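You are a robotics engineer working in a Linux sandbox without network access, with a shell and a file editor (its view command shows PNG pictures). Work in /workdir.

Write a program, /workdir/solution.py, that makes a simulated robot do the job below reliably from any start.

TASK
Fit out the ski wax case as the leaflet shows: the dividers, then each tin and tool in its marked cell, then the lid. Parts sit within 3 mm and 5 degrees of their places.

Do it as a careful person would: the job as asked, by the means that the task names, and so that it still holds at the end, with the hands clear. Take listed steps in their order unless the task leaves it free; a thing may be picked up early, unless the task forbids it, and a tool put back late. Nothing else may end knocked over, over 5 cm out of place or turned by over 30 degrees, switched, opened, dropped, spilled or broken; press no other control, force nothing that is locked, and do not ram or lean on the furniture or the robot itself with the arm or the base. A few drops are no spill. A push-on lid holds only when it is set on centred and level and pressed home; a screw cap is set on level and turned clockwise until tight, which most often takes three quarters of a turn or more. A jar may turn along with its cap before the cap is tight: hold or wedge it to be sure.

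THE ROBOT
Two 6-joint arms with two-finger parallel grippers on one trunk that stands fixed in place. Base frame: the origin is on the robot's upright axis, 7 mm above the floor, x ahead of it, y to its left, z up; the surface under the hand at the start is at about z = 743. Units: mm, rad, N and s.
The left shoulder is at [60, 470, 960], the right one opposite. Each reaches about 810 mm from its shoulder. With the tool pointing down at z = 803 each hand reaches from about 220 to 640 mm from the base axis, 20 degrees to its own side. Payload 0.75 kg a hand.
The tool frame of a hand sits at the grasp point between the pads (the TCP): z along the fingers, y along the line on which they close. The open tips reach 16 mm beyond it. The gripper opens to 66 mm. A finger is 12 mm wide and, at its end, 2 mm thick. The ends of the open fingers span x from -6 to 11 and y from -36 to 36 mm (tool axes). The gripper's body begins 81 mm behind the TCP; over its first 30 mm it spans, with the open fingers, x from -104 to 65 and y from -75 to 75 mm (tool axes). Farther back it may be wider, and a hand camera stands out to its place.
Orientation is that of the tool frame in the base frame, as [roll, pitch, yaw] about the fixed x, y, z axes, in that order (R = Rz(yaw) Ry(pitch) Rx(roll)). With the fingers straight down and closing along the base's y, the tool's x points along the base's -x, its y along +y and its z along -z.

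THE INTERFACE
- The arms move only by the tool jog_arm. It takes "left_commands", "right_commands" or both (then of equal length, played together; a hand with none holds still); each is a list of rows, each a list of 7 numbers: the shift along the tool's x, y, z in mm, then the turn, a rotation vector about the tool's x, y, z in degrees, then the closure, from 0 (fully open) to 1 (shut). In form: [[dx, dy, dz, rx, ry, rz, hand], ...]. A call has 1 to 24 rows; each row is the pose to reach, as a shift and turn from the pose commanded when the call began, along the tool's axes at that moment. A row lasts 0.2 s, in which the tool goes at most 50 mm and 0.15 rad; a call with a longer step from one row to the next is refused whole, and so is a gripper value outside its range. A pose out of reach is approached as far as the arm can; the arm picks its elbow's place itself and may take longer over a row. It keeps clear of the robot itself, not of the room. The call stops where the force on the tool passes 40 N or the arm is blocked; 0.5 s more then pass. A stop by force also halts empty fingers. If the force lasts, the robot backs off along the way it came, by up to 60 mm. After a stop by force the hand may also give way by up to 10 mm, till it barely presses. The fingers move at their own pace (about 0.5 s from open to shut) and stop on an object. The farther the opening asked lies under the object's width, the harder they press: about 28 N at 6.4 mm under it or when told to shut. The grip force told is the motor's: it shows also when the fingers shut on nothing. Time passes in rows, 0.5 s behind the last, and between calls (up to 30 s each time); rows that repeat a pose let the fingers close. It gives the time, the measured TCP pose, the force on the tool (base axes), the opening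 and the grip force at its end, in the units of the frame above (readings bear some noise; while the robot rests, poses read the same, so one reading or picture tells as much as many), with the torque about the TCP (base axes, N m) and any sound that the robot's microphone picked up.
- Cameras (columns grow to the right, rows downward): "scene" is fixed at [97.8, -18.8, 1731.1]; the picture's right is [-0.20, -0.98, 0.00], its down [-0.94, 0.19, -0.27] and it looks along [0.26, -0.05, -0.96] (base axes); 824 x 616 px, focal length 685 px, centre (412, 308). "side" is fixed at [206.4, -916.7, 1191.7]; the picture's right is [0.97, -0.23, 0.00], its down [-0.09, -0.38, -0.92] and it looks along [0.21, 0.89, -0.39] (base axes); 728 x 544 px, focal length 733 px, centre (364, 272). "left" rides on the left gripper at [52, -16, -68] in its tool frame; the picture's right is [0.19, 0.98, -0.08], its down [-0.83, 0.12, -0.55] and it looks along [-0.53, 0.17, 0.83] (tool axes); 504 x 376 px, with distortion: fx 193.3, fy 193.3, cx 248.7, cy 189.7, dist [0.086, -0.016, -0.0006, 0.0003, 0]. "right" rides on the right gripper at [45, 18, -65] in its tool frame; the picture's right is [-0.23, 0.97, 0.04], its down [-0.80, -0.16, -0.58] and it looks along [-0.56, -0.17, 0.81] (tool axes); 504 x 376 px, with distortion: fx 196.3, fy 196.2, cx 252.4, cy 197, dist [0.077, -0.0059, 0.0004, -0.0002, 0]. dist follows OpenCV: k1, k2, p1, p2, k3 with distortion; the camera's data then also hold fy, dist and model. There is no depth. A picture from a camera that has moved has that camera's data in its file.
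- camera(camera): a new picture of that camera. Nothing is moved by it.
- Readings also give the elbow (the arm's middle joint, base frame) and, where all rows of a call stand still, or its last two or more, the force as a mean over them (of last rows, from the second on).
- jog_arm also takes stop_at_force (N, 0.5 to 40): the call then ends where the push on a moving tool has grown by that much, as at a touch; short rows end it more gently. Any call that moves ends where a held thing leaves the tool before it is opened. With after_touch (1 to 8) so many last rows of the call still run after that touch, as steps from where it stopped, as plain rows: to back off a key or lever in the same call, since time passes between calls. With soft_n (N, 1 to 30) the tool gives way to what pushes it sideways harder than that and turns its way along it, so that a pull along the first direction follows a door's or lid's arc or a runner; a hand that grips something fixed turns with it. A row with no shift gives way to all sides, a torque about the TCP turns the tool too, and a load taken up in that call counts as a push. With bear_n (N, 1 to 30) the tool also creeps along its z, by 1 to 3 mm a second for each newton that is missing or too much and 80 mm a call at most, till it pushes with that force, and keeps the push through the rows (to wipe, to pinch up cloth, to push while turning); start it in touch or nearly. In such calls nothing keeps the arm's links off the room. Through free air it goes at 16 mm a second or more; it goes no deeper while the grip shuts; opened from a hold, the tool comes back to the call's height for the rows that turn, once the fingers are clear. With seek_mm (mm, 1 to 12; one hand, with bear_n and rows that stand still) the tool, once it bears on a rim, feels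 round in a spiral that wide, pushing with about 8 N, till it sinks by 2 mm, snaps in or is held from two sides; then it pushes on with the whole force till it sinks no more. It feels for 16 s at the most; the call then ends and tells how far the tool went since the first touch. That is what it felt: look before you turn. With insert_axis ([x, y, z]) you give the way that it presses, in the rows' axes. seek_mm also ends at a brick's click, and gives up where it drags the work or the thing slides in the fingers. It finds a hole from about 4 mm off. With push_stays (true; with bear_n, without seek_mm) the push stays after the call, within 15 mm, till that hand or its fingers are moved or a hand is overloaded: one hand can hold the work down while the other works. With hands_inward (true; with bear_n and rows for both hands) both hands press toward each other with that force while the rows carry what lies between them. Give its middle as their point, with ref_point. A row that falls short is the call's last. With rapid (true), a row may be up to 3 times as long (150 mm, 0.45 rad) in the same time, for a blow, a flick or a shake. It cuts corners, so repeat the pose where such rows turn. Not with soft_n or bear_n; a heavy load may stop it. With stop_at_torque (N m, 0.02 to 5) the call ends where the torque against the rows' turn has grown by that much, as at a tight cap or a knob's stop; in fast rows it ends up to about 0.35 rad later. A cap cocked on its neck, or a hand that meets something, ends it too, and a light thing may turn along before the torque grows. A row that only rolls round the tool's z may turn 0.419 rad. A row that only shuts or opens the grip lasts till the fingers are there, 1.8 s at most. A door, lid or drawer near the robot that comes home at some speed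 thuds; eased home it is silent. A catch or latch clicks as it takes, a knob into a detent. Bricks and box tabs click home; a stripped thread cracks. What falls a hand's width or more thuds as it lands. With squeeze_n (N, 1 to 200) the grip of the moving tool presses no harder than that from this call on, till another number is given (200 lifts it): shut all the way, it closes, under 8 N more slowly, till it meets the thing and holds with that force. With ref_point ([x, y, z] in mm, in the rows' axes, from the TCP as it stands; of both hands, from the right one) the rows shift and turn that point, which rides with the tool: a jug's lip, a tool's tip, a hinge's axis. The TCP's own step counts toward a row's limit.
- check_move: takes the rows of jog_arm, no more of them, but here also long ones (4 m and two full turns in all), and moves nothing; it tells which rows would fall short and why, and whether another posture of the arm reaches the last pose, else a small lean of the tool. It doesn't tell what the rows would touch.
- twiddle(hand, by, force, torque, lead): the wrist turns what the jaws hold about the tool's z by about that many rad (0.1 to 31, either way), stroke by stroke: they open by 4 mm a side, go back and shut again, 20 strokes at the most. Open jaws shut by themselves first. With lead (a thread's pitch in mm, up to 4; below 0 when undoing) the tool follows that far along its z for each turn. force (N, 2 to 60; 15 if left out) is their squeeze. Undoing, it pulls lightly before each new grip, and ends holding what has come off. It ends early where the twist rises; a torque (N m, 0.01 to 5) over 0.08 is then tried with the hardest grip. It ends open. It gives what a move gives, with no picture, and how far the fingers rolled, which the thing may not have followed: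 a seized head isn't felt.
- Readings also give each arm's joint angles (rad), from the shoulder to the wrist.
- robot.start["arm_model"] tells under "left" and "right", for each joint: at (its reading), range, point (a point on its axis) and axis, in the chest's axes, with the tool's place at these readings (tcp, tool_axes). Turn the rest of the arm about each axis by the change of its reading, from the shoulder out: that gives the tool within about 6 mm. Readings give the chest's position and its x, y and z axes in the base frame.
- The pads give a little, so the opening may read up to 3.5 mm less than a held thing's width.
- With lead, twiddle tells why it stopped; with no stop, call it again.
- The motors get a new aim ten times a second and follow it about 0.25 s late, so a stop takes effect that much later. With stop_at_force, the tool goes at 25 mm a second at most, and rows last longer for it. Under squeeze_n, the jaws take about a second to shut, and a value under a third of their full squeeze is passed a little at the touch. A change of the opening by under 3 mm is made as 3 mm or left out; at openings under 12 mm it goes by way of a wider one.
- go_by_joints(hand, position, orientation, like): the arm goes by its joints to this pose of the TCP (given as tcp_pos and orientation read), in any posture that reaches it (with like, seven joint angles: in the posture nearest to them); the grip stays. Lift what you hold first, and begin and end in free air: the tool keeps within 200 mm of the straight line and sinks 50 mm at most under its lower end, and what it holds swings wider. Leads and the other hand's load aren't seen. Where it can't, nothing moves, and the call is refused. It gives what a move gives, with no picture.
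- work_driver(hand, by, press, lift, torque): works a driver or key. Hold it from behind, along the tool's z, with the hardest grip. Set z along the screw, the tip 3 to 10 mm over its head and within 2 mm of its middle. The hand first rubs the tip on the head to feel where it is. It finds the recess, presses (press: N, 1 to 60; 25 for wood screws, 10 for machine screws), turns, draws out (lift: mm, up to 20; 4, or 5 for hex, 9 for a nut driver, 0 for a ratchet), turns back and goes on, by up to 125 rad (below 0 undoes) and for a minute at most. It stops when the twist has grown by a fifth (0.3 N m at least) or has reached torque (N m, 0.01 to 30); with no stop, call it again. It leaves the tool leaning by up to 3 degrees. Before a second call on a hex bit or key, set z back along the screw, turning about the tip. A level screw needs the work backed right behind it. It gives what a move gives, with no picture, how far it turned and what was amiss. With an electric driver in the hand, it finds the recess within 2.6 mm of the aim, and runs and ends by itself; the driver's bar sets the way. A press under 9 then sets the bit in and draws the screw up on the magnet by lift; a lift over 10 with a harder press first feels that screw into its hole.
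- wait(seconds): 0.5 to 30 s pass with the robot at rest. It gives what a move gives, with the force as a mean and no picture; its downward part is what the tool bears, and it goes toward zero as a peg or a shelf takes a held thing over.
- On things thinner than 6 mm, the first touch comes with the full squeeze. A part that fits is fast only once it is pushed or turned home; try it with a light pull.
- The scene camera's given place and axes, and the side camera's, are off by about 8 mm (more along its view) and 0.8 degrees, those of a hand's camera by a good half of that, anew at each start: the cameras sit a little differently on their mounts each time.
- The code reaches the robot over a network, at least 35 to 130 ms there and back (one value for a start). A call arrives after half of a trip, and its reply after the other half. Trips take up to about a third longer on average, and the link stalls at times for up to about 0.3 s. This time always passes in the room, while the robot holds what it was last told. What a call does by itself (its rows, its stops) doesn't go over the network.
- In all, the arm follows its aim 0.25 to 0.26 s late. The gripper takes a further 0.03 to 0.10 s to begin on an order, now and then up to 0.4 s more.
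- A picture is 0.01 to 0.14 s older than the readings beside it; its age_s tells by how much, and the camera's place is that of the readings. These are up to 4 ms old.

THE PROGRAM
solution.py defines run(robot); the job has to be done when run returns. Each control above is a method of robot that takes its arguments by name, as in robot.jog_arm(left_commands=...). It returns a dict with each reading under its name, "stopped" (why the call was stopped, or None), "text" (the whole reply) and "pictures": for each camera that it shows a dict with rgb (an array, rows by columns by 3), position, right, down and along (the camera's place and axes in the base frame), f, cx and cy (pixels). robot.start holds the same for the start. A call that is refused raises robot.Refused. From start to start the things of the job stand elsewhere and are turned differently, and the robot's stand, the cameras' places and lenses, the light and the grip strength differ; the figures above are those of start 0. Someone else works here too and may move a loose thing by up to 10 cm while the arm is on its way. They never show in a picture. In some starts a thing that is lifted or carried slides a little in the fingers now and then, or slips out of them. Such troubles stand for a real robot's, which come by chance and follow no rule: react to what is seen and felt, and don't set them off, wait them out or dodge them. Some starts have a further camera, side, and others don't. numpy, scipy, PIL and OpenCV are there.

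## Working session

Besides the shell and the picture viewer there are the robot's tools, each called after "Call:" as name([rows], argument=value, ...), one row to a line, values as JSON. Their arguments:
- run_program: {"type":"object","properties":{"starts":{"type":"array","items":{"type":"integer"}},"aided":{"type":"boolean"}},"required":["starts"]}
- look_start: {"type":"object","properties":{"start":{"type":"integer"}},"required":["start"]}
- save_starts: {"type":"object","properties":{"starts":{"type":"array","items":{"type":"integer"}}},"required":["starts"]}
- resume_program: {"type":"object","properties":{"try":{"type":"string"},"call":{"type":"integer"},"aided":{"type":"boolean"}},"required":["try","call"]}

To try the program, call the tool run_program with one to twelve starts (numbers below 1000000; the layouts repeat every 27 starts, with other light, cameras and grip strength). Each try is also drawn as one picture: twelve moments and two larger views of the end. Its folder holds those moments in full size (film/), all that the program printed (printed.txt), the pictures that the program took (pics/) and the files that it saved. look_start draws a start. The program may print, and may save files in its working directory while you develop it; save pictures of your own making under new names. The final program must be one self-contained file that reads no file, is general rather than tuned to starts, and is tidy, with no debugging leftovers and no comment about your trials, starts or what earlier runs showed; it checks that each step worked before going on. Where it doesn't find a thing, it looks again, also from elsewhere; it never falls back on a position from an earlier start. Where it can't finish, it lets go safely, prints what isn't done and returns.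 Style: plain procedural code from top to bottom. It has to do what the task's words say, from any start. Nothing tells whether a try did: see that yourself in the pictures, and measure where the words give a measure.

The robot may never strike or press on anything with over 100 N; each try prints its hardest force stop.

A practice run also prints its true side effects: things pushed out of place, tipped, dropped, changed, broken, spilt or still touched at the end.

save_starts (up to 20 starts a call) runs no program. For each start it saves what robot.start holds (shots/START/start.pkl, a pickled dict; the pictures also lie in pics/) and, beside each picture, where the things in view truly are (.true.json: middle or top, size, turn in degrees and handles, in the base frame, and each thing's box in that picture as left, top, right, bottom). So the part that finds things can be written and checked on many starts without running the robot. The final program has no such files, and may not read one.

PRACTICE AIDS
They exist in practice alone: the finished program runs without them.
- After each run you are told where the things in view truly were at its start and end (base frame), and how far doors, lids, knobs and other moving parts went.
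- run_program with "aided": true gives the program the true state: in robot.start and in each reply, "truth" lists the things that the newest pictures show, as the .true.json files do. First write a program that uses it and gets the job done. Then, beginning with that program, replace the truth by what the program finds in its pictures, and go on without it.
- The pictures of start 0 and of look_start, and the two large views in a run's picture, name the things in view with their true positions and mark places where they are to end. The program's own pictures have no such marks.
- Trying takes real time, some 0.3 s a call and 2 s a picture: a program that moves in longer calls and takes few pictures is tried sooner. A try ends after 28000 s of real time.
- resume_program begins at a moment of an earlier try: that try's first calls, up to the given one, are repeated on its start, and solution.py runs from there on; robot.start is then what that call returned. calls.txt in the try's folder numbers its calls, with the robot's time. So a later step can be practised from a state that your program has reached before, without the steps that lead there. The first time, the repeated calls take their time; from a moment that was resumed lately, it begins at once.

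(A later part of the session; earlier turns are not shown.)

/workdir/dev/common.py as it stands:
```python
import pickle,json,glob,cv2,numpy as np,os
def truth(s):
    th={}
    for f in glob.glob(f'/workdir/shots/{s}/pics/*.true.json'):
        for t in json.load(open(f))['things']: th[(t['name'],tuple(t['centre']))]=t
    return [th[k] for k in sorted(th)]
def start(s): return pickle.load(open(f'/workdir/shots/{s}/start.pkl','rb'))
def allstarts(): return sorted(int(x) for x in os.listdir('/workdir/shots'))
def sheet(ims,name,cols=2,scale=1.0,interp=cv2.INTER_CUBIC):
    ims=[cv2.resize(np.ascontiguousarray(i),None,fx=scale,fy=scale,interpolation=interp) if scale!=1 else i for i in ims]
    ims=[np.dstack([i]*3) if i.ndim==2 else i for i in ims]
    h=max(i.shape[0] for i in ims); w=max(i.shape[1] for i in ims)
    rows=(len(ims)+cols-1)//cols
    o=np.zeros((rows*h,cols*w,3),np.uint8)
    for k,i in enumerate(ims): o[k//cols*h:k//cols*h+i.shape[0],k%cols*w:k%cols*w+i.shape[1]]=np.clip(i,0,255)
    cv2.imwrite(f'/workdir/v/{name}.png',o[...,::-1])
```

```bash
cd /workdir && cat src/c_arms.py src/d_survey.py
```

```text
# ---------------------------------------------------------------- the arms

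LOWER = np.array([-3.0, -1.7, .45, -2.2, .25, -2.95])
UPPER = np.array([3.0, 1.19, 2.7, 2.2, 2.1, 2.95])
UPPER_ARM, ELBOW_SET, FOREARM, HAND = np.hypot(59.55, 300), np.arctan2(59.55, 300), 300, 199.8
OPEN = 66
FINGER = np.array([[x, y, z] for z, xs, ys in ((16, (-1.5, 9), (0, 2.5)), (-38, (-10, 25), (1, 24)),
                                               (-52, (-14, 25), (1, 27)), (-81, (-20, 15), (1, 27)))
                   for x in xs for y in ys])
# The rest of the hand as boxes in the tool frame: rail, camera, the block opposite it, and the wrist.
HAND_BOXES = [((-25, 25), (-76, 76), (-112, -80)), ((30, 75), (-32, 32), (-112, -55)),
              ((-106, -20), (-30, 30), (-150, -80)), ((-50, 60), (-45, 45), (-230, -110))]
# How far an arm may differ from its readings: base shift and turn, joint zeros, joint flex, camera shift and turn.
ARM_SPREAD = np.r_[[15] * 3, .008, .008, .02, .01, .018, .014, .04, .03, .04, [.004] * 4, [3.5] * 3, [.005] * 3]


def forward(q):
    q = np.moveaxis(q, -1, 0)
    return (turn('z', q[0]) @ turn('y', q[1] + ELBOW_SET) @ shift(z=UPPER_ARM) @ turn('y', q[2] - ELBOW_SET)
            @ shift(z=FOREARM) @ turn('z', q[3]) @ turn('y', q[4]) @ turn('z', q[5]) @ shift(z=HAND))


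def backward(T):
    x, y, z = np.moveaxis(T[..., :3, 3] - HAND * T[..., :3, 2], -1, 0)
    bend = np.arccos(np.clip((x * x + y * y + z * z - UPPER_ARM ** 2 - FOREARM ** 2) / (2 * UPPER_ARM * FOREARM), -1, 1))
    lean = np.arctan2(np.hypot(x, y), z) - np.arctan2(FOREARM * np.sin(bend), UPPER_ARM + FOREARM * np.cos(bend))
    W = turn('y', -lean - bend) @ turn('z', -np.arctan2(y, x)) @ T
    return np.stack([np.arctan2(y, x), lean - ELBOW_SET, bend + ELBOW_SET, np.arctan2(W[..., 1, 2], W[..., 0, 2]),
                     np.arccos(np.clip(W[..., 2, 2], -1, 1)), np.arctan2(W[..., 2, 1], -W[..., 2, 0])], -1)


def weight_torque(q):
    """What the arm's own weight puts on each joint, in N m."""
    q = np.moveaxis(q, -1, 0)
    s, c = np.sin(q[1] + q[2]), np.cos(q[1] + q[2])
    elbow = 3.68 * s + .71 * (c * np.cos(q[3]) * np.sin(q[4]) + s * np.cos(q[4]))
    return np.stack([0 * s, elbow + 6.3 * np.sin(q[1] + ELBOW_SET), elbow, -.71 * s * np.sin(q[3]) * np.sin(q[4]),
                     .71 * (s * np.cos(q[3]) * np.cos(q[4]) + c * np.sin(q[4])), 0 * s], -1)


def joint_error(arm, q):
    return arm['errors'][6:12] + np.r_[0, arm['errors'][12:16], 0] * weight_torque(q)


def tool_pose(arm, q=None):
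    """Where the tool truly is at these joint readings."""
    q = arm['q'] if q is None else q
    return arm['base'] @ twist(arm['errors'][:6]) @ forward(q + joint_error(arm, q))


def joints_for(arm, T):
    q = backward(inv(arm['base'] @ twist(arm['errors'][:6])) @ T)
    return q - joint_error(arm, q - joint_error(arm, q))


def joint_room(q):
    return np.minimum(q - LOWER, UPPER - q).min(-1)


def camera_mount(arm):
    return nudged(arm['mount'], arm['errors'][16:])


def read_pose(reply, name):
    T = shift(*reply[name + '_tcp_pos'])
    T[:3, :3] = Rotation.from_euler('xyz', reply[name + '_orientation']).as_matrix()
    return T


def make_arm(start, name, side):
    return dict(name=name, side=side, shoulder=shift(*np.add(start['chest position'], [60, 470 * side, 0])),
                mount=inv(read_pose(start, name)) @ camera_pose(start['pictures'][name]),
                errors=np.zeros(len(ARM_SPREAD)), gains=np.ones(3), opening=OPEN, held=None, parked=False)


def take_readings(job, reply):
    for arm in job['arms']:
        arm['q'] = backward(inv(arm['shoulder']) @ read_pose(reply, arm['name']))
        arm['width'] = reply[arm['name'] + '_gripper_width']
        arm['force'] = np.array(reply[arm['name'] + '_contact_force'])
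        if arm['held']:
            arm['held']['T'] = tool_pose(arm) @ arm['hold']
    return reply['stopped']


def go_by_joints(job, arm, q):
    """A move through free air, after which the commanded pose is known afresh."""
    T = arm['shoulder'] @ forward(q)
    like = np.insert(q * [-arm['side'], 1, 1, -arm['side'], 1, -arm['side']], 2, 0)
    reply = job['robot'].go_by_joints(hand=arm['name'], position=T[:3, 3].tolist(), like=like.tolist(),
                                      orientation=Rotation.from_matrix(T[:3, :3]).as_euler('xyz').tolist())
    arm['command'] = q
    return not take_readings(job, reply)


def send(job, arm, commands, **options):
    """Plays joint commands as rows. False if the robot stopped them."""
    rows = [arm['command']]
    for q in commands:
        step = untwist(inv(forward(rows[-1])) @ forward(q))
        rows += list(np.linspace(rows[-1], q, int(max(norm(step[:3]) / 45, norm(step[3:]) / .135)) + 2)[1:])
    arm['parked'] = False
    for k in range(1, len(rows), 24):
        steps = untwist(inv(forward(arm['command'])) @ forward(np.array(rows[k:k + 24]))) / np.repeat([1, DEG], 3)
        steps = np.c_[steps, np.full(len(steps), np.clip(1 - arm['opening'] / OPEN, 0, 1))]
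        if take_readings(job, job['robot'].jog_arm(**{arm['name'] + '_commands': steps.tolist()}, **options)):
            go_by_joints(job, arm, np.clip(joints_for(arm, shift(z=15) @ tool_pose(arm)), LOWER, UPPER))
            return False
        arm['command'] = rows[k:k + 24][-1]
    return True


def friction(q):
    """How far each joint rests from its command under the arm's weight, and its play to either side of that."""
    load = weight_torque(q)
    return (-([0, 3.5, 0, 0, 0, 0] + [0, 2.8, 1.8, 0, 0, 0] * load) / 1000,
            ([2.7, 8, 8, 2.5, 4.5, 2.5] + [0, 1.7, 0, 0, 0, 0] * load) / 1000)


def follow(job, arm, path):
    """Takes the joints along a path, with each command led by what the joint loses to weight and friction."""
    lead, last, commands = arm['command'] - arm['q'], arm['q'], []
    for q in np.clip(path, LOWER - .03, UPPER + .03):
        sag, play = friction(q)
        missing = sag + np.sign(q - last) * play - lead
        lead = lead + missing * np.minimum(abs(q - last) / np.where(missing * (q - last) > 0, .003, .04), 1)
        commands.append(np.clip(q + lead, LOWER - .045, UPPER + .03))
        last = q
    return send(job, arm, commands)


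def line(A, B, step):
    """Poses from after A up to B, at most step mm apart."""
    v = np.r_[B[:3, 3] - A[:3, 3], untwist(B @ inv(A))[3:]]
    count = int(max(norm(v[:3]), 300 * norm(v[3:])) / step) + 1
    return np.array([nudged(A, v * k / count) for k in range(1, count + 1)])


def move(job, arm, T, step=20, within=None):
    """A straight move; with within, it is repeated until the tool is that near its aim sideways."""
    for _ in range(6 if within else 1):
        if not follow(job, arm, joints_for(arm, line(tool_pose(arm), T, step))):
            return False
        miss, askew = tool_pose(arm)[:3, 3] - T[:3, 3], untwist(tool_pose(arm) @ inv(T))[3:]
        note('   move', within, miss, askew / DEG)  #DBG
        if not within or norm(np.r_[miss * [1, 1, .3], askew * [20, 20, 60]]) < within:
            break
    return True


def set_fingers(job, arm, opening):
    arm['opening'] = opening
    return send(job, arm, [arm['command']] * 2)


def hand_view(job, arm):
    picture = job['robot'].camera(camera=arm['name'])['pictures'][arm['name']]
    return placed_hand_view(arm, picture, arm['q'])


def placed_hand_view(arm, picture, q):
    view = make_view(picture, tool_pose(arm, q) @ camera_mount(arm), arm['gains'])
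    for side in (-1, 1):
        mask_out(view, apply(tool_pose(arm, q), (FINGER + Y * arm['width'] / 2) * [1, side, 1]))
    return view


def scene_view(job):
    view = make_view(job['robot'].camera(camera='scene')['pictures']['scene'], job['scene pose'], job['scene gains'])
    mask_arms(view, job['arms'])
    return view


def mask_arms(view, arms):
    for arm in arms:
        T, q = tool_pose(arm), arm['q']
        elbow = arm['base'] @ turn('z', q[0]) @ turn('y', q[1] + ELBOW_SET) @ shift(z=UPPER_ARM)
        joints = [grid(*[(-45, 45)] * 3) + P[:3, 3] for P in (arm['base'], elbow, T @ shift(z=-HAND))]
        for corners in ([apply(T, grid(*span)) for span in HAND_BOXES] + [np.vstack(joints[:2]), np.vstack(joints[1:])]
                        + [apply(T, (FINGER + Y * arm['width'] / 2) * [1, side, 1]) for side in (-1, 1)]):
            mask_out(view, corners)


def looking_poses(arm, target, distances, slants):
    """Tool poses from which the hand's camera sees the target clear of the fingers."""
    side, slant, distance, roll = grid(np.arange(0, 360, 30) * DEG, slants, distances, np.arange(0, 360, 30) * DEG).T
    return (shift(*target) @ turn('z', side) @ turn('y', slant) @ shift(z=distance) @ turn('z', roll)
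            @ turn('y', 192 * DEG) @ shift(*-camera_mount(arm)[:3, 3]))


# ---------------------------------------------------------------- calibration and survey

def level(T, z):
    return shift(*T[:2, 3], z) @ turn('z', heading(T))


def set_scale(job, scale):
    shapes = make_shapes(scale)
    job['scale'] = scale
    for thing in job['parts'] + [job['case'], job['board'], job['leaflet']]:
        thing['shape'] = shapes[thing['kind']]


def solve_arms(job, arms):
    """Fits the arms' errors to their sightings of the case. Gives the kit's size factor and each sighting's miss."""
    def misses(u):
        parts = []
        for arm, errors in zip(arms, u[1:].reshape(len(arms), -1)):
            arm['errors'] = errors * ARM_SPREAD
            q, seen = (np.array(part) for part in zip(*arm['sightings']))
            seen[:, :3, 3] *= 1 + .03 * u[0]
            parts.append(untwist(inv(job['case']['T']) @ tool_pose(arm, q) @ camera_mount(arm) @ seen))
        return np.r_[(np.concatenate(parts) / [.25, .25, .4, .003, .003, .0015]).ravel(), u]

    u = np.concatenate([[0]] + [arm['errors'] / ARM_SPREAD for arm in arms])
    u = least_squares(misses, u, max_nfev=3).x
    u = least_squares(misses, u, max_nfev=10, loss='cauchy', f_scale=3).x
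    return 1 + .03 * u[0], norm(misses(u)[:-len(u)].reshape(-1, 6))


def sight_case(job, arm, q, picture):
    """Notes where a picture shows the case, first where the arm's model expects it and then farther round."""
    case, view = job['case'], placed_hand_view(arm, picture, q)
    guesses = [dict(case), dict(case, T=find_labels(view, case['T'], 70, np.arange(-9, 10, 3) * DEG, job['scale'])[1])]
    for guess, spread in itertools.product(guesses, ([3, 3, 5, .03, .03, .02], [1, 1, 2, .02, .02, .01])):
        guess['T'], _ = fit([view], guess, [], spread)
    best = max(guesses, key=lambda guess: edge_match([view], guess, []))
    if colour_match([view], best, [])[1] > .45 and edge_match([view], best, []) > .58:
        arm['sightings'].append((q, inv(view['T']) @ best['T']))


def register_scene(job, view):
    """Corrects the scene camera's pose by the board's plane and the case's place, and finds the board."""
    case, board, scale = job['case'], job['board'], job['scale']
    seen, _ = fit([view], case, [], [3, 3, 15, .008, .008, .02])
    green = dict(view, rgb=np.dstack([100 * likeness(view['rgb'], 'felt')] * 3).astype(np.float32))
    felt = dict(shape=make_shape(scale, [block(703, 293, 0, .1)], pitch=15))
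    guesses = [fit([green], dict(felt, T=level(seen, seen[2, 3] - 15) @ turn('z', angle) @ shift(x, y)), [],
                   [10, 10, 6, .005, .005, .025])[0] for x, y, angle in grid([0, -30, 30], [35, 5, 65], [0, -.07, .07])]
    T = max(guesses, key=lambda T: edge_match([green], dict(felt, T=T), []))
    for picture, spread in ((green, [3, 3, 8, .006, .01, .006]), (view, [1, 1, 4, .008, .006, .002])):
        T, _ = fit([picture], dict(felt, T=T), [], spread)
    T = T @ shift(z=-board['shape']['half'][2])
    board['T'] = level(T, -board['shape']['half'][2])
    view['T'], seen = board['T'] @ inv(T) @ view['T'], board['T'] @ inv(T) @ seen
    seen, _ = fit([view], dict(case, T=level(seen, RIM / 2 * scale)), [], [3, 3, 0, 0, 0, .02])
    board['T'], view['T'] = case['T'] @ inv(seen) @ board['T'], case['T'] @ inv(seen) @ view['T']
    job['scene pose'] = view['T']
    job['leaflet']['T'] = board['T'] @ shift(0, 180, -4) @ turn('x', 65 * DEG) @ shift(0, 175 * scale)


def white_balance(job, views):
    """Colour gains that make the leaflet's paper grey in these views."""
    leaflet = job['leaflet']
    points = apply(leaflet['T'], grid(np.linspace(-.7, .7, 20), np.linspace(-.8, .3, 14), [1]) * leaflet['shape']['half'])
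    rgb = np.concatenate([sample(view['rgb'], project(view, points[in_sight(view, points, [])])) for view in views])
    if len(rgb) < 60:
        return np.ones(3)
    paper = np.median(rgb[rgb.min(1) >= np.median(rgb.min(1))], 0) + 1
    return np.minimum(paper.max() / paper, 1.3) ** .8


def ground_under(job, T):
    """The height of the felt or the table under a pose."""
    spot = apply(inv(job['board']['T']), T[:3, 3])
    return 0 if (abs(spot) < job['board']['shape']['half'])[:2].all() else TABLE * job['scale']


def lowest(thing):
    return apply(thing['T'], thing['shape']['corners'])[..., 2].min(-1)


def others_than(job, thing):
    return [other for other in job['parts'] + [job['case']] if other is not thing and other['T'] is not None]


def overlaps(a, b):
    def enters(one, other):
        depth = depth_outside(other['shape'], apply(inv(other['T']) @ one['T'], one['shape']['faces'][:, :3] * .8))
        thin = (one['kind'] in DIVIDERS) + (other['kind'] in DIVIDERS)
        return (depth < (-3, -1, 8)[thin]).mean() > (.12, .12, .2)[thin]
    near = norm(a['T'][:3, 3] - b['T'][:3, 3]) < norm(a['shape']['half']) + norm(b['shape']['half'])
    return near and (enters(a, b) or enters(b, a))


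def over_case(job, T, margin=0):
    return (abs(apply(inv(job['case']['T']), T[:3, 3])) < job['case']['shape']['half'] + margin)[:2].all()


def fallen_poses(kind):
    return [turn('x', np.pi / 2), turn('y', np.pi / 2)][:dict(lid=0, tin=1, long=1, short=1).get(kind, 2)]


def weigh(job, views, thing, T, spread):
    """A guess that the thing is at about T, with how well the views bear it out."""
    guess = dict(thing, T=T)
    others = [other for other in others_than(job, thing) if other['kind'] == 'case' or not overlaps(guess, other)]
    lean = .025 * spread if thing['kind'] == 'flask' else .002 * spread
    guess['T'], _ = fit(views[:1], guess, others, [spread, spread, 0, lean, lean, .6 * spread / thing['shape']['half'].max()])
    matches, shares = [], []
    for view in views:
        seen = dict(guess, T=fit([view], guess, others, [1.5, 1.5, 1, .01, .01, .01])[0])
        colour, share = colour_match([view], seen, others)
        spill = overflow(view, seen, others) * (.5 if thing['kind'] in DIVIDERS else .25) if 'novel' in view else 0
        matches.append(edge_match([view], seen, others) * colour * (1 - spill))
        shares.append(share ** 2)
    doubt = max(0, .3 - sum(shares))
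    guess['match'] = (np.dot(matches, shares) + doubt * (thing['match'] if T is thing['T'] else 0)) / (sum(shares) + doubt)
    return guess


def new_guesses(job, views, thing, rest):
    board, eye, guesses = job['board'], views[0]['T'][:3, 3], []
    unexplained = dict(views[0], free=views[0]['free'].copy())
    for other in [job['leaflet']] + ([] if thing['lifted'] else [job['case']]):
        mask_out(unexplained, apply(other['T'], other['shape']['corners'] * (.92 if other is job['leaflet'] else 1)), 3)
    for T in outline_candidates(unexplained, thing, rest, apply(board['T'], 30 * Y), abs(board['T'][:2, :2]) @ [450, 260]):
        ray = T[:3, 3] - eye
        for ground in (FLOOR, RIM)[:2 * thing['lifted']] if over_case(job, T) else (ground_under(job, T),):
            guess = weigh(job, views, thing, shift(*ray * ground / ray[2]) @ T, 5)
            guess['match'] *= (1 if rest[2, 2] > .9 else .85) * (.8 if over_case(job, T) else 1)
            guess['match'] *= np.interp((abs(apply(inv(board['T']), T[:3, 3]) - 40 * Y)[:2] - [400, 250]).max(), (0, 50), (1, .4))
            if not any(overlaps(guess, part) for part in job['parts'] if part['seated']):
                guesses.append(guess)
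    return guesses


def best_together(options):
    """Takes one guess or None from each list, so that no two overlap and they match best as a whole."""
    clashes, beam = {}, [(0, [])]
    for guesses in options:
        grown = [(total, chosen + [None]) for total, chosen in beam]
        for (total, chosen), guess in itertools.product(beam, [guess for guess in guesses if guess['match'] > .25]):
            for other in filter(None, chosen):
                if (id(guess), id(other)) not in clashes:
                    clashes[id(guess), id(other)] = overlaps(guess, other)
            if not any(clashes[id(guess), id(other)] for other in filter(None, chosen)):
                grown.append((total + (guess['match'] - .25) * (3 if guess['kind'] == 'lid' else 1), chosen + [guess]))
        beam = sorted(grown, key=lambda entry: -entry[0])[:400]
    return beam[0][1]


def survey(job, views):
    """Confirms where the loose parts are, and searches the first view for any that are not. None means not found."""
    loose = [thing for thing in job['parts'] if not thing['seated']]
    guesses = {thing['name']: [] for thing in loose}
    mark_backdrop(views[0], job['board'], others_than(job, None))
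    for thing, other in itertools.product(loose, loose):
        if other['T'] is not None and (other is thing or thing['kind'] == other['kind'] == 'tin' and len(views) > 1):
            guess = weigh(job, views, thing, other['T'], 2)
            moved = norm(apply(guess['T'] - other['T'], thing['shape']['corners'])).max() > 4
            guesses[thing['name']].append(guess if moved else dict(guess, T=other['T']))
    chosen = best_together([guesses[thing['name']] for thing in loose])
    for fallen, enough in ((False, .45), (True, .55)):
        unsure = {thing['name']: thing for thing, guess in zip(loose, chosen)
                  if (not guess or guess['match'] < enough) and not fallen
                  or fallen and thing['name'] in unsure and (thing['lifted'] or not guess or guess['match'] < enough)}
        for thing in unsure.values():
            for rest in fallen_poses(thing['kind']) if fallen else [np.eye(4)]:
                guesses[thing['name']] += new_guesses(job, views, thing, rest)
        chosen = best_together([guesses[thing['name']] for thing in loose])
    for thing, guess in zip(loose, chosen):
        thing['T'], thing['match'] = (guess['T'], guess['match']) if guess else (None, 0)
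```

```bash
cd /workdir && cat src/e_plan.py src/f_work.py
```

```text
# ---------------------------------------------------------------- planning

PAD = shift(3.75, 0, 10)
HOVER = 75


def hand_points(opening):
    """Points over the hand's surface in the tool frame, and the room that each should keep."""
    rings = FINGER.reshape(4, 4, 3)[:, [0, 1, 3, 2]]
    rings = np.concatenate([np.linspace(rings[0], rings[1], 14), rings[2:]])
    finger = np.linspace(rings, np.roll(rings, 1, 1), 3, endpoint=False).reshape(-1, 3) + Y * opening / 2
    body = np.concatenate([grid(*[np.linspace(a, b, int((b - a) / 25) + 2) for a, b in span]) for span in HAND_BOXES])
    return np.r_[finger, finger * [1, -1, 1], body], np.r_[np.zeros(2 * len(finger)), np.full(len(body), 5)]


def room(job, points, margins, things):
    """The least distance from the points to the table, board, leaflet and things, up to 30 mm."""
    least = min((points[:, 2] - margins).min() - TABLE * job['scale'], 30)
    for thing in things + [job['board'], job['leaflet']]:
        local = apply(inv(thing['T']), points)
        near = (abs(local) < thing['shape']['half'] + 30).all(1)
        if near.any():
            least = min(least, (depth_outside(thing['shape'], local[near]) - margins[near]).min())
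    return least


def grasps(job, thing):
    """Tool poses in the thing's frame, each with the width between the pads and a cost."""
    top, across, around = thing['shape']['half'][2], [0, 180], range(0, 360, 15)
    grips = {'long': [(x, top - 8.5, 5, across) for x in (-13, 19, -26, 40, -58)],
             'short': [(x, top - 8.5, 5, across) for x in (0, -8, 8, -45, 45, -37, 37)],
             'tin': [(0, top - 15, 36, around), (0, top - 9, 36, around)],
             'flask': [(0, top - 10, 25, around)],
             'lid': [(0, top - 10, 26, around)]}.get(thing['kind'], [(x, top - 14, 36, across) for x in (0, -15, 15)])
    poses, widths, costs = [], [], []
    for x, z, width, bearings in grips:
        bearing, lean = grid(bearings, np.arange(-150, 151, 7.5)).T * DEG
        poses.append(shift(x * job['scale'], 0, z) @ turn('z', bearing) @ turn('y', np.pi + lean) @ inv(PAD))
        widths.append(np.full(len(lean), width * job['scale']))
        costs.append(np.full(len(lean), (x / 40) ** 2 + (z - grips[0][1]) / 8))
    return np.concatenate(poses), np.concatenate(widths), np.concatenate(costs)


def posture_cost(arm, poses):
    """How awkward it is to work at these tool poses and above them; infinite where the arm can't."""
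    cost, slant = np.full(len(poses), np.inf), np.arccos(np.clip(-poses[:, 2, 2], -1, 1))
    able = (slant < 62 * DEG) & (abs(poses[:, 2, 1]) < .45)
    q, high = joints_for(arm, poses[able]), joints_for(arm, shift(z=HOVER) @ poses[able])
    spare = np.minimum(joint_room(q), joint_room(high))
    cost[able] = np.where(spare > .02, (slant[able] / .6) ** 2 + (poses[able, 2, 1] / .25) ** 2
                          + (np.maximum(.3 - spare, 0) / .28) ** 2 + .03 * q[:, 5] ** 2, np.inf)
    return cost


def finger_room(job, thing, T, width, gaps):
    """The best opening at this tool pose, with the cost of how tight it is there."""
    def cost(gap):
        points, margins = hand_points(width + 2 * gap)
        spare = room(job, apply(T, points), margins, others_than(job, thing))
        return np.inf if spare < .5 else 5 / spare ** 1.5 + 5 / gap ** 1.5
    return min((cost(gap), width + 2 * gap) for gap in gaps)


def best_carry(job, thing, start, goals, arms, limit=np.inf):
    """The cheapest way for one arm to take the thing from the start pose to one of the goals, or None."""
    G, widths, grasp_costs = grasps(job, thing)
    options, known, best = [], {}, None
    for arm in arms:
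        picking = grasp_costs + posture_cost(arm, start @ G) + .15 * arm['parked']
        able = np.flatnonzero(picking < limit)
        for goal in goals:
            costs = picking[able] + posture_cost(arm, goal @ G[able])
            options += [(cost, k, arm, goal) for cost, k in zip(costs, able) if cost < limit]

    def tightness(T, k, gaps):
        key = ((T @ G[k]).round(2) + 0).tobytes()
        if key not in known:
            points, margins = hand_points(widths[k] + 4)
            fouls = (depth_outside(thing['shape'], apply(G[k], points)) < margins).any()
            known[key] = (np.inf, 0) if fouls else finger_room(job, thing, T @ G[k], widths[k], gaps)
        return known[key]

    for cost, k, arm, goal in sorted(options, key=lambda option: option[0]):
        if cost + .7 < limit and cost + tightness(start, k, (7, 4.5, 3))[0] + .4 < limit:
            (picking, opening), (placing, release) = tightness(start, k, ()), tightness(goal, k, (5.5, 3))
            if cost + picking + placing < limit:
                limit = cost + picking + placing
                best = dict(cost=limit, arm=arm, grasp=G[k], width=widths[k], goal=goal, opening=opening, release=release)
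    return best


def seats(job, thing):
    """The poses in the case that count as the thing's place."""
    height = thing['shape']['half'][2] + (FLOOR - RIM / 2) * job['scale']
    turns = np.arange(0, 360, dict(tin=15, long=360).get(thing['kind'], 180)) * DEG
    return job['case']['T'] @ shift(*np.multiply(thing['cell'], job['scale']), height) @ turn('z', turns)


def nearest_seat(job, thing, T):
    return min(seats(job, thing), key=lambda seat: norm(untwist(inv(seat) @ T)[3:]))


def free_spots(job, view, thing):
    """Lists of upright poses for the thing on bare felt, one list for each spot."""
    half, board, spots = thing['shape']['half'], job['board'], []
    mark_backdrop(view, board, others_than(job, None))
    taken = ((view['novel'] > .6) | (view['free'] == 0)).astype(np.float32)
    taken = cv2.morphologyEx(taken, cv2.MORPH_OPEN, np.ones((2, 2)))
    footprint = grid(*[np.linspace(-h - 9, h + 9, int(h / 1.5) + 6) for h in half[:2]], [-half[2]])
    places = apply(board['T'], grid(np.arange(-330, 331, 15), np.arange(-135, 136, 10), [0]))
    for x, y, _ in sorted(places, key=lambda p: np.hypot(p[0] - 60, abs(p[1]) + 470)):
        if len(spots) < 14 and all(norm(poses[0][:2, 3] - [x, y]) > 28 for poses in spots):
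            poses = shift(x, y, half[2]) @ turn('z', heading(board['T']) + np.arange(0, 360, 15) * DEG)
            poses = poses[sample(taken, project(view, apply(poses, footprint))).max(1) < .5]
            if len(poses):
                spots.append(poses)
    return spots


def best_relay(job, view, thing, limit):
    """A carry to a free spot from which the thing can then be taken to its seat, or None."""
    best = None
    for poses in free_spots(job, view, thing):
        for goals in [poses] if thing['kind'] == 'tin' else poses[:, None][::1 + len(poses) // 13]:
            second = best_carry(job, thing, goals[0], seats(job, thing), job['arms'], limit - 1)
            first = second and best_carry(job, thing, thing['T'], goals, job['arms'], limit - second['cost'])
            if first:
                best, limit = first, first['cost'] + second['cost']
    return best


def travel(job, arm, T):
    """Takes the hand, and what it holds, to a pose in free air by way of a height that clears everything."""
    points, margins = hand_points(arm['width'])
    points, margins = points[::3], margins[::3]
    if arm['held']:
        load = apply(arm['hold'], arm['held']['shape']['edges'][::3, :3])
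        points, margins = np.r_[points, load], np.r_[margins, np.zeros(len(load))]
    start, goal, things = tool_pose(arm), np.clip(joints_for(arm, T), LOWER, UPPER), others_than(job, arm['held'])
    count = int(max(norm(T[:3, 3] - start[:3, 3]) / 30, abs(goal - arm['q']).max() / .11)) + 2
    direct = tool_pose(arm, np.linspace(arm['q'], goal, count + 1))
    needed = min([16] + [room(job, apply(P, points), margins, things) - 2 for P in (start, T)])
    for height in (0, 50, 80, 110, 140, 170):
        poses = shift(z=np.maximum(height - apply(direct, points)[..., 2].min(1), 0)) @ direct
        if all(room(job, apply(P, points), margins, things) >= needed for P in poses):
            break
    poses = np.concatenate([line(start, poses[0], 25), poses[1:], line(poses[-1], direct[-1], 25)])
    return follow(job, arm, joints_for(arm, poses))


def park(job, arm):
    """Takes the arm aside, out of the scene camera's view and the other arm's way."""
    if not arm['parked']:
        move(job, arm, shift(z=max(160 - tool_pose(arm)[2, 3], 0)) @ tool_pose(arm), 30)
        go_by_joints(job, arm, parked_joints(arm))
        arm['parked'] = True


def parked_joints(arm):
    return backward(turn('z', .2 * arm['side']) @ shift(260, 0, 120) @ turn('y', np.pi))


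def take_turn(job, arm):
    for other in job['arms']:
        if other is not arm:
            park(job, other)


# ---------------------------------------------------------------- getting ready

def calibration_postures(job, arm):
    """Ten postures, as unlike each other as may be, from which the hand's camera sees the case."""
    poses = looking_poses(arm, job['case']['T'][:3, 3], (200, 270), np.array([0, 18, 36]) * DEG)
    q = joints_for(arm, poses)
    q = q[(joint_room(q) > .12) & (abs(q[:, [3, 5]]) < [1.1, 2.6]).all(1) & (poses[:, 2, 3] > 135) & (poses[:, 2, 2] < -.72)
          & (apply(inv(job['case']['T']), poses[:, :3, 3])[:, 1] < 50)]
    weighted, chosen = q * [2, 2, 1.5, 1.5, 1.5, .7], [0]
    for _ in range(10):
        chosen.append(norm(weighted[:, None] - weighted[chosen]).min(1).argmax())
    return sorted(q[chosen[1:]], key=lambda posture: posture[5])


def calibrate(job):
    """Finds the case, and by it the true poses of both arms and all cameras, and the kit's size. False if that fails."""
    case, picture = job['case'], job['robot'].camera(camera='scene')['pictures']['scene']
    lowering = shift(z=205 - job['arms'][0]['shoulder'][2, 3])
    view = make_view(picture, lowering @ camera_pose(picture))
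    value, case['T'] = find_labels(view, shift(420, 0, RIM / 2 * job['scale']), 330, np.arange(0, 360, 5) * DEG, job['scale'])
    if value < .45:
        return False
    shots = []
    for arm in job['arms']:
        arm.update(base=lowering @ arm['shoulder'], sightings=[], errors=0 * ARM_SPREAD, gains=np.ones(3))
        for q in calibration_postures(job, arm):
            step = untwist(inv(forward(arm['q'])) @ forward(q))
            count = int(max(norm(step[:3]) / 38, norm(step[3:]) / .12, abs(q - arm['q']).max() / .12)) + 3
            poses = tool_pose(arm, np.linspace(arm['q'], q, count)[1:])
            poses[:, 2, 3] = np.maximum(poses[:, 2, 3], 135)
            follow(job, arm, joints_for(arm, poses))
            shots.append((arm, job['robot'].camera(camera=arm['name'])['pictures'][arm['name']], arm['q']))
            sight_case(job, arm, arm['q'], shots[-1][1])
            if arm['sightings']:
                solve_arms(job, [arm])
        park(job, arm)
        if len(arm['sightings']) < 6:
            return False
    factor, misses = solve_arms(job, job['arms'])
    rise = shift(z=RIM / 2 * job['scale'] * (factor - 1))
    case['T'] = rise @ case['T']
    for arm in job['arms']:
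        arm['base'] = rise @ arm['base']
    set_scale(job, job['scale'] * factor)
    register_scene(job, view)
    job['scene gains'] = white_balance(job, [view])
    for arm in job['arms']:
        arm['gains'] = white_balance(job, [placed_hand_view(*shot) for shot in shots if shot[0] is arm])
    note('calibrated', job['scale'], len(misses), np.percentile(misses, [50, 80, 100]), edge_match([view], job['board'], []))  #DBG
    return np.percentile(misses, 80) < 6


def look_over(job, views=()):
    """With both arms aside, brings the case and all loose parts up to date. Gives the scene's view."""
    for arm in job['arms']:
        park(job, arm)
    view = scene_view(job)
    find_case(job, view)
    survey(job, [view, *views])
    snap(job, 'survey', [view], [round(t['match'], 2) for t in job['parts'] if not t['seated']])  #DBG
    return view


def find_case(job, view):
    """Checks in the scene's view that the case is where it was, and searches round there if not."""
    case = job['case']
    inside = [thing for thing in job['parts'] if thing['seated']]

    def trial(T, spread):
        riding = [dict(thing, T=T @ inv(case['T']) @ thing['T']) for thing in inside]
        T, _ = fit([view], dict(case, T=T), riding, [spread, spread, 0, 0, 0, spread / 150])
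        return edge_match([view], dict(case, T=T), riding) * colour_match([view], dict(case, T=T), riding)[0], T

    value, T = trial(case['T'], 3)
    note('find_case', value, untwist(inv(case['T']) @ T))  #DBG
    if value < .42:
        starts = [nudged(case['T'], [x, y, 0, 0, 0, angle]) for x, y, angle in
                  grid(range(-100, 101, 25), range(-100, 101, 25), np.arange(-.5, .51, .25)) if np.hypot(x, y) < 115]
        value, T = trial(max((trial(T, 12) for T in starts), key=lambda found: found[0])[1], 3)
    if norm(apply(T - case['T'], case['shape']['corners'])).max() > 3:
        move_case(job, T)


def move_case(job, T):
    for thing in job['parts']:
        if thing['seated']:
            thing['T'] = T @ inv(job['case']['T']) @ thing['T']
    job['case']['T'] = T


def track_case(job, views):
    """Refines the case's pose from a hand's views. False if it isn't there."""
    case, others = job['case'], others_than(job, job['case'])
    T, _ = fit(views, case, others, [2, 2, 0, 0, 0, .012])
    value = edge_match(views, dict(case, T=T), others)
    note('  track_case', value, untwist(inv(case['T']) @ T) * [1, 1, 1, 57, 57, 57])  #DBG
    if value > .4:
        move_case(job, T)
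    return value > .4


# ---------------------------------------------------------------- picking and placing

def refine(job, views, thing):
    """Refines a loose part's pose, and which way round it is, from close views. False if it isn't there."""
    others, guesses = others_than(job, thing), []
    lean = .12 if thing['kind'] == 'flask' or thing['lifted'] else .006
    flips = [np.eye(4)] + [turn('z', np.pi)] * (thing['kind'] == 'long')
    for flip in flips:
        guess = dict(thing, T=thing['T'] @ flip)
        for spread in (4, 1.5):
            guess['T'], _ = fit(views, guess, others, [spread, spread, 1 + 20 * lean, lean, lean,
                                                       .6 * spread / thing['shape']['half'].max() * (thing['kind'] != 'tin' or abs(thing['T'][2, 2]) < .9)])
        guesses.append((edge_match(views, guess, others), guess))
    edges, best = max(guesses, key=lambda guess: guess[0])
    colour, share = colour_match(views, best, others)
    note('  refine', thing['name'], [g[0] for g in guesses], colour, share, best['T'][:3, 3] - thing['T'][:3, 3], lowest(best))  #DBG
    if edges > .45 and colour > .5 and share > .2:
        thing['T'] = best['T']
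        return True
    return False


def pick(job, thing, plan):
    """Looks closely at the thing, grips it and lifts it. Gives the plan as carried out, or None."""
    arm, views = plan['arm'], []
    take_turn(job, arm)
    arm['opening'] = OPEN
    for height, back in ((HOVER + 15, 35), (HOVER - 20, 0)):
        T = thing['T'] @ plan['grasp']
        travel(job, arm, shift(*back * unit(T[:2, 0]), height) @ T)
        views.append(hand_view(job, arm))
    found = refine(job, views, thing)
    for other in others_than(job, thing)[:-1]:
        if not other['seated'] and depth_outside(other['shape'], apply(inv(other['T']), thing['T'][:3, 3])) < 50:
            refine(job, views, other)
    snap(job, 'pick ' + thing['name'], views, found)  #DBG
    if not found:
        return None
    T = thing['T'] @ plan['grasp']
    tightness, arm['opening'] = finger_room(job, thing, T, plan['width'], (7, 5.5, 4.5, 3))
    if tightness == np.inf or joint_room(joints_for(arm, T)) < -.02:
        return None
    over = apply(thing['T'], thing['shape']['corners'])[:, 2].max() - apply(T, FINGER)[:, 2].min()
    move(job, arm, shift(z=over + 6) @ T, 12, within=1)
    move(job, arm, T, 6, within=1.2)
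    if norm(tool_pose(arm)[:3, 3] - T[:3, 3]) < 3.5:
        hold = inv(tool_pose(arm)) @ thing['T']
        set_fingers(job, arm, 0)
        note('  gripped', arm['width'], plan['width'], untwist(hold @ plan['grasp']), tool_pose(arm)[:3, 3] - T[:3, 3])  #DBG
        if -4 < arm['width'] - plan['width'] < 3:
            slid = untwist(hold @ plan['grasp']) * [1, 0, 1, 0, 1, 0]
            arm.update(held=thing, hold=twist(slid) @ inv(plan['grasp']), grip=arm['width'])
            thing['lifted'] = True
            move(job, arm, shift(z=15) @ tool_pose(arm), 5)
            move(job, arm, shift(z=HOVER) @ T, 15)
            return plan
        set_fingers(job, arm, plan['opening'])
    move(job, arm, shift(z=HOVER) @ T, 10)
    return None


def still_held(arm):
    return abs(arm['width'] - arm['grip']) < 2


def track_held(job, arm, view):
    """Measures how the thing lies between the pads, where it may have slid or swung."""
    thing, axes = arm['held'], tool_pose(arm)[:3, :3]
    others = [other for other in others_than(job, thing) if other['seated']]
    spin = .02 if thing['kind'] in ('flask', 'lid') else .004
    guesses = [dict(thing, T=fit([view], thing, others, spread, axes)[0])
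               for spread in ([.5, .5, .4, .005, .006, spin], [4, .5, 4, .005, .1, spin])]
    values = [edge_match([view], guess, others) for guess in guesses]
    note('  held', values, [untwist(inv(tool_pose(arm)) @ g['T'] @ inv(arm['hold'])) * [1, 1, 1, 57, 57, 57] for g in guesses])  #DBG
    thing['T'] = guesses[int(values[1] > values[0] + .06)]['T']
    arm['hold'] = inv(tool_pose(arm)) @ thing['T']


def feel_in(job, arm, goal):
    """Circles the held thing on what it rests on, in ever wider turns, until it sinks. False if it doesn't."""
    thing, centre = arm['held'], arm['command']
    height, T = thing['T'][2, 3], tool_pose(arm)
    for radius in np.arange(1.5, 7, .5):
        angle = np.arange(1, 13) * np.pi / 6
        poses = shift(radius * np.cos(angle), radius * np.sin(angle), 0) @ T
        if not send(job, arm, centre + np.clip(joints_for(arm, poses), LOWER, UPPER) - joints_for(arm, T)):
            return False
        note('   feel', radius, untwist(inv(goal) @ thing['T']) * [1, 1, 1, 57, 57, 57], arm['force'])  #DBG
        if thing['T'][2, 3] < height - 2.5:
            return send(job, arm, [centre])
    send(job, arm, [centre])
    return False


def lower(job, arm, goal, heights):
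    """Lowers the held thing on to the goal by way of these heights above it, feeling its way where it is held up."""
    thing = arm['held']
    for height in heights:
        move(job, arm, shift(z=height) @ goal @ inv(arm['hold']), 2.5)
        note('  lower', height, untwist(inv(goal) @ thing['T']) * [1, 1, 1, 57, 57, 57], arm['force'])  #DBG
        if thing['T'][2, 3] - goal[2, 3] > max(height, 0) + 3.5 and not feel_in(job, arm, goal):
            return False
        snap(job, 'lower', [hand_view(job, arm)], height)  #DBG
    return True


def let_go(job, arm, opening):
    thing = arm['held']
    arm['held'] = None
    set_fingers(job, arm, opening)
    T = tool_pose(arm)
    move(job, arm, shift(z=25) @ T, 5)
    move(job, arm, shift(z=HOVER) @ T, 20)
    set_fingers(job, arm, OPEN)


def put_in(job, plan):
    """Takes the held thing to its seat and lets it go there. False if it is lost on the way or won't go in."""
    arm, thing = plan['arm'], plan['arm']['held']
    depth = (RIM - FLOOR) * job['scale']

    def aim(height):
        return shift(z=height) @ nearest_seat(job, thing, plan['goal']) @ inv(arm['hold'])

    high = 45 if thing['kind'] in DIVIDERS else HOVER
    travel(job, arm, aim(high))
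    for height in (high, depth + 5):
        move(job, arm, aim(height), 12, within=1.5)
        if not still_held(arm):
            return False
        view = hand_view(job, arm)
        track_held(job, arm, view)
        if thing['kind'] != 'lid':
            track_case(job, [view])
        snap(job, 'hover ' + thing['name'], [view], height)  #DBG
    move(job, arm, aim(depth + 3), 5, within=.5 if thing['kind'] in DIVIDERS + ('lid',) else .9)
    seat = nearest_seat(job, thing, plan['goal'])
    done = lower(job, arm, seat, [depth - 8, depth - 19, -4])
    let_go(job, arm, plan['release'])
    view = hand_view(job, arm)
    thing['T'], thing['seated'] = seat, True
    track_case(job, [view])
    T, _ = fit([view], thing, others_than(job, thing), [2, 2, 3, .04, .04, .02])
    note('  placed', done, untwist(inv(thing['T']) @ T) * [1, 1, 1, 57, 57, 57], edge_match([view], dict(thing, T=T), others_than(job, thing)))  #DBG
    thing['T'] = T
    snap(job, 'placed ' + thing['name'], [view], done)  #DBG
    return done


def put_down(job, plan):
    arm = plan['arm']
    travel(job, arm, shift(z=HOVER) @ plan['goal'] @ inv(arm['hold']))
    track_held(job, arm, hand_view(job, arm))
    move(job, arm, shift(z=8) @ plan['goal'] @ inv(arm['hold']), 15, within=1.5)
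    lower(job, arm, plan['goal'], [-2])
    let_go(job, arm, plan['release'])


def fit_part(job, thing):
    for _ in range(4):
        if thing['T'] is None:
            look_over(job)
            continue
        plan, relay = best_carry(job, thing, thing['T'], seats(job, thing), job['arms']), None
        if not plan or plan['cost'] > 6:
            relay = best_relay(job, look_over(job), thing, plan['cost'] - 1 if plan else 30)
        note('PLAN', thing['name'], [p and (p['arm']['name'], p['cost'], p['opening'], p['release'], np.arccos(-p['grasp'][2, 2]) / DEG, (p['grasp'] @ PAD)[:3, 3]) for p in (plan, relay)])  #DBG
        plan = (relay or plan) and pick(job, thing, relay or plan)
        if plan and relay:
            put_down(job, plan)
        elif plan and (put_in(job, plan) or thing['seated']):
            return True
        else:
            for arm in job['arms']:
                arm['held'] = None
            look_over(job)
    return False


def run(robot):
    job = dict(robot=robot, arms=[make_arm(robot.start, 'left', 1), make_arm(robot.start, 'right', -1)],
               case=dict(name='case', kind='case', colour='walnut', seated=False), board=dict(kind='board'), leaflet=dict(kind='leaflet'),
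               parts=[dict(name=name, kind=kind, colour=colour, cell=(x, y), T=None, match=0, seated=False, lifted=False)
                      for name, kind, colour, x, y in STEPS])
    set_scale(job, .96)
    take_readings(job, robot.start)
    for arm in job['arms']:
        arm['parked'] = go_by_joints(job, arm, parked_joints(arm))
    if calibrate(job) or calibrate(job):
        look_over(job)
        for thing in job['parts']:
            if not fit_part(job, thing):
                break
```

```bash
cd /workdir && cat build.py dev/hooks.py dev/lib.py dev/show.py dev/t.py; cat dev/ev1.txt | tail -40; ls dev runs
```

```text
import glob,sys
s=''.join(open(f).read() for f in sorted(glob.glob('/workdir/src/[a-y]_*.py')))
if 'final' in sys.argv: s=''.join(l for l in s.splitlines(True) if '#DBG' not in l)
else: s+=open('/workdir/dev/hooks.py').read()
open('/workdir/solution.py','w').write(s);compile(s,'s','exec');print(s.count('\n'),'lines')


# ---- development hooks
import pickle as _pk, time as _tm, traceback as _tb
_LOG=open('log.txt','w');_N=[0,0,0.,None,_tm.time()]
def _f(a):
    if isinstance(a,(float,np.floating)): return '%.2f'%a
    if isinstance(a,np.ndarray) and a.ndim==1: return '['+' '.join('%.1f'%x for x in a)+']'
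    if isinstance(a,(list,tuple)): return '('+' '.join(map(_f,a))+')'
    return str(a)
def note(*a): print(*map(_f,a),file=_LOG,flush=True)
def snap(job,tag,views,*a):
    _N[0]+=1;note('#%d c%d t%d'%(_N[0],_N[1],_N[2]),tag,*a)
    V=[{**{k:x for k,x in v.items() if k!='novel'},'rgb':cv2.imencode('.png',v['rgb'].astype('u1'))[1],'free':cv2.imencode('.png',v['free'])[1]} for v in views]
    _pk.dump(({k:x for k,x in job.items() if k not in('robot','last scene')},tag,V,_N[3]),open('snap%03d.pkl'%_N[0],'wb'))
class _R:
    def __init__(s,r): s.r=r;s.start=r.start;s.Refused=r.Refused
    def __getattr__(s,n):
        def f(**k):
            _N[1]+=1;r=getattr(s.r,n)(**k);_N[2]=r.get('time',_N[2]);_N[3]=r.get('truth',_N[3])
            if r.get('stopped'): note('STOPPED',n,r['stopped'])
            for l in r.get('text','').split('\n'):
                if 'sound' in l or 'heard' in l: note('SOUND',l)
            return r
        return f
_run=run
def run(robot):
    try: _run(_R(robot))
    except Exception: note(_tb.format_exc());raise
    finally: note('END',_N[1],_N[2],_tm.time()-_N[4],_tm.process_time())
import glob,sys,time
from common import *
for f in sorted(glob.glob('/workdir/src/[a-y]_*.py')): exec(compile(open(f).read(),f,'exec'))
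np.set_printoptions(suppress=True,precision=2,linewidth=200)
def draw(view,things,sc=2,crop=None,col=(0,255,255)):
    im=cv2.resize(view['rgb'].astype('u1'),None,fx=sc,fy=sc,interpolation=cv2.INTER_CUBIC)
    for t in things:
        _,px,n,_=visible_edges(view,t,[o for o in things if o is not t])
        for p,m in zip((px+.5)*sc-.5,n):
            d=m[::-1]*[1,-1]*1.5;cv2.line(im,((p-d)*16).astype(int),((p+d)*16).astype(int),t.get('col',col),1,cv2.LINE_AA,4)
    if crop is not None:
        c=(project(view,np.array(crop[0],float))*sc).astype(int);w,h=crop[1:];im=np.pad(im,((h,h),(w,w),(0,0)));c=np.clip(c,0,[im.shape[1]-2*w,im.shape[0]-2*h]);im=im[c[1]+h//2:c[1]+h//2+h,c[0]+w//2:c[0]+w//2+w]
    return im
def loadpic(f):
    c=json.load(open(f[:-3]+'json'));c['rgb']=cv2.imread(f)[...,::-1].copy();return c
TN={'long divider':'long divider','short divider':'short divider','brush':'black ski brush','cork':'waxing cork','flask':'orange cleaner flask','lid':'wax case lid','case':'ski wax case','board':'green project board',**{c+' tin':c+' wax tin' for c in TIN_CELLS}}
def loadjob(s):
    job,v,hv=pickle.load(open(f'/workdir/dev/job{s}.pkl','rb'));set_scale(job,job['scale'])
    for w in hv+[v]: w['rgb']=w['rgb'].astype('f')
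    return job,v,hv
def trueposes(job,tr):
    tt=lambda t:shift(*t['centre'])@turn('z',t['yaw']*DEG)
    A=job['case']['T']@inv(tt([t for t in tr if t['name']=='ski wax case'][0]))
    return {n:[(A@tt(t),t['tilt']) for t in tr if t['name']==m] for n,m in TN.items()}
def setup_true(s):
    job,v,hv=loadjob(s);P=trueposes(job,truth(s))
    for p in job['parts']: p['T'],p['tilt']=P[p['name']].pop()
    al=job['parts']+[job['case'],job['board']]
    for p in job['parts']:
        p['T0']=p['T'];p['T'],_=fit(hv+[v],p,[o for o in al if o is not p],[2,2,.3,.002,.002,.02])
    return job,v,hv
def _f(a):
    if isinstance(a,(float,np.floating)): return '%.2f'%a
    if isinstance(a,np.ndarray) and a.ndim==1: return '['+' '.join('%.1f'%x for x in a)+']'
    if isinstance(a,(list,tuple)): return '('+' '.join(map(_f,a))+')'
    return str(a)
def note(*a): print(*map(_f,a))
def snap(*a): pass
def loadsnap(run,n):
    job,tag,V,tr=pickle.load(open(glob.glob(f'/workdir/runs/*{run}')[-1]+f'/snap{n:03d}.pkl','rb'));set_scale(job,job['scale']);job['truth']=tr
    for v in V: v['rgb']=cv2.imdecode(v['rgb'],1).astype('f');v['free']=cv2.imdecode(v['free'],0)
    return job,tag,V
# show.py run:n,n,n ... [-raw] [-s scale] : overlay sheet -> v/a.png
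from lib import *
ims=[];A=sys.argv[1:];sc=float(A[A.index('-s')+1]) if '-s' in A else 1
for a in A:
    if ':' not in a: continue
    run,ns=a.split(':')
    for n in ns.split(','):
        job,tag,V=loadsnap(run.replace('_','_start'),int(n))
        for v in V:
            im=draw(v,[] if '-raw' in A else others_than(job,None),sc,(job['board']['T'][:3,3],int(504*sc),int(376*sc)) if v['dist'] is None else None)
            ims.append(cv2.putText(np.ascontiguousarray(im),f'{run}:{n} {tag}',(5,im.shape[0]-8),0,.5,(255,255,0),1))
sheet(ims,'a',min(len(ims),int(3.1/sc)))
from lib import *
for s in (0,21,25,17):
    job,v,hv=setup_true(s);t0=time.time();o=[]
    for a in job['arms']: a['parked']=True
    for th in job['parts']:
        p=best_carry(job,th,th['T'],seats(job,th),job['arms']);r=None
        if not p or p['cost']>6: r=best_relay(job,v,th,30)
        o.append(th['name'][:3]+':'+'/'.join('%s%.1f@%d'%(p['arm']['name'][0],p['cost'],np.arccos(-p['grasp'][2,2])/DEG) if p else '-' for p in ((p,r) if r else (p,))))
        th['T']=seats(job,th)[0];th['seated']=True
    print(s,round(time.time()-t0),*o)
4 0.80 ['brush e999 m0 true e65 c76 o48']
9 0.38 ['cork e463 m26 true e89 c78 o9']
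15 0.46 ['white tin e12 m38 true e94 c97 o5', 'yellow tin e177 m26 true e73 c41 o96']
19 0.74 ['short divider e43 m62 true e54 c99 o9']
dev:
Ts.pkl
Ts2.pkl
__pycache__
ba1.py
ba2.py
base0.py
cal1.pkl
cal1.py
cal2.py
cal3.pkl
cal3.py
cams.pkl
col1.py
common.py
ev1.py
ev1.txt
ev2.py
fin.pkl
fin1.py
hooks.py
job0.pkl
job10.pkl
job14.pkl
job17.pkl
job21.pkl
job25.pkl
job4.pkl
job8.pkl
kin0.py
lib.py
ov.py
ov2.py
ov3.py
prep.py
show.py
t.py
vis0.py

runs:
003_start21
005_start0
006_start0
007_start11
007_start12
007_start19
007_start2
007_start22
007_start9
008_start1
010_start0
010_start10
010_start14
010_start17
010_start21
010_start25
010_start4
010_start8
```

```bash
cd /workdir && pkill -f ev1.py; python build.py
```

```text
1340 lines
```

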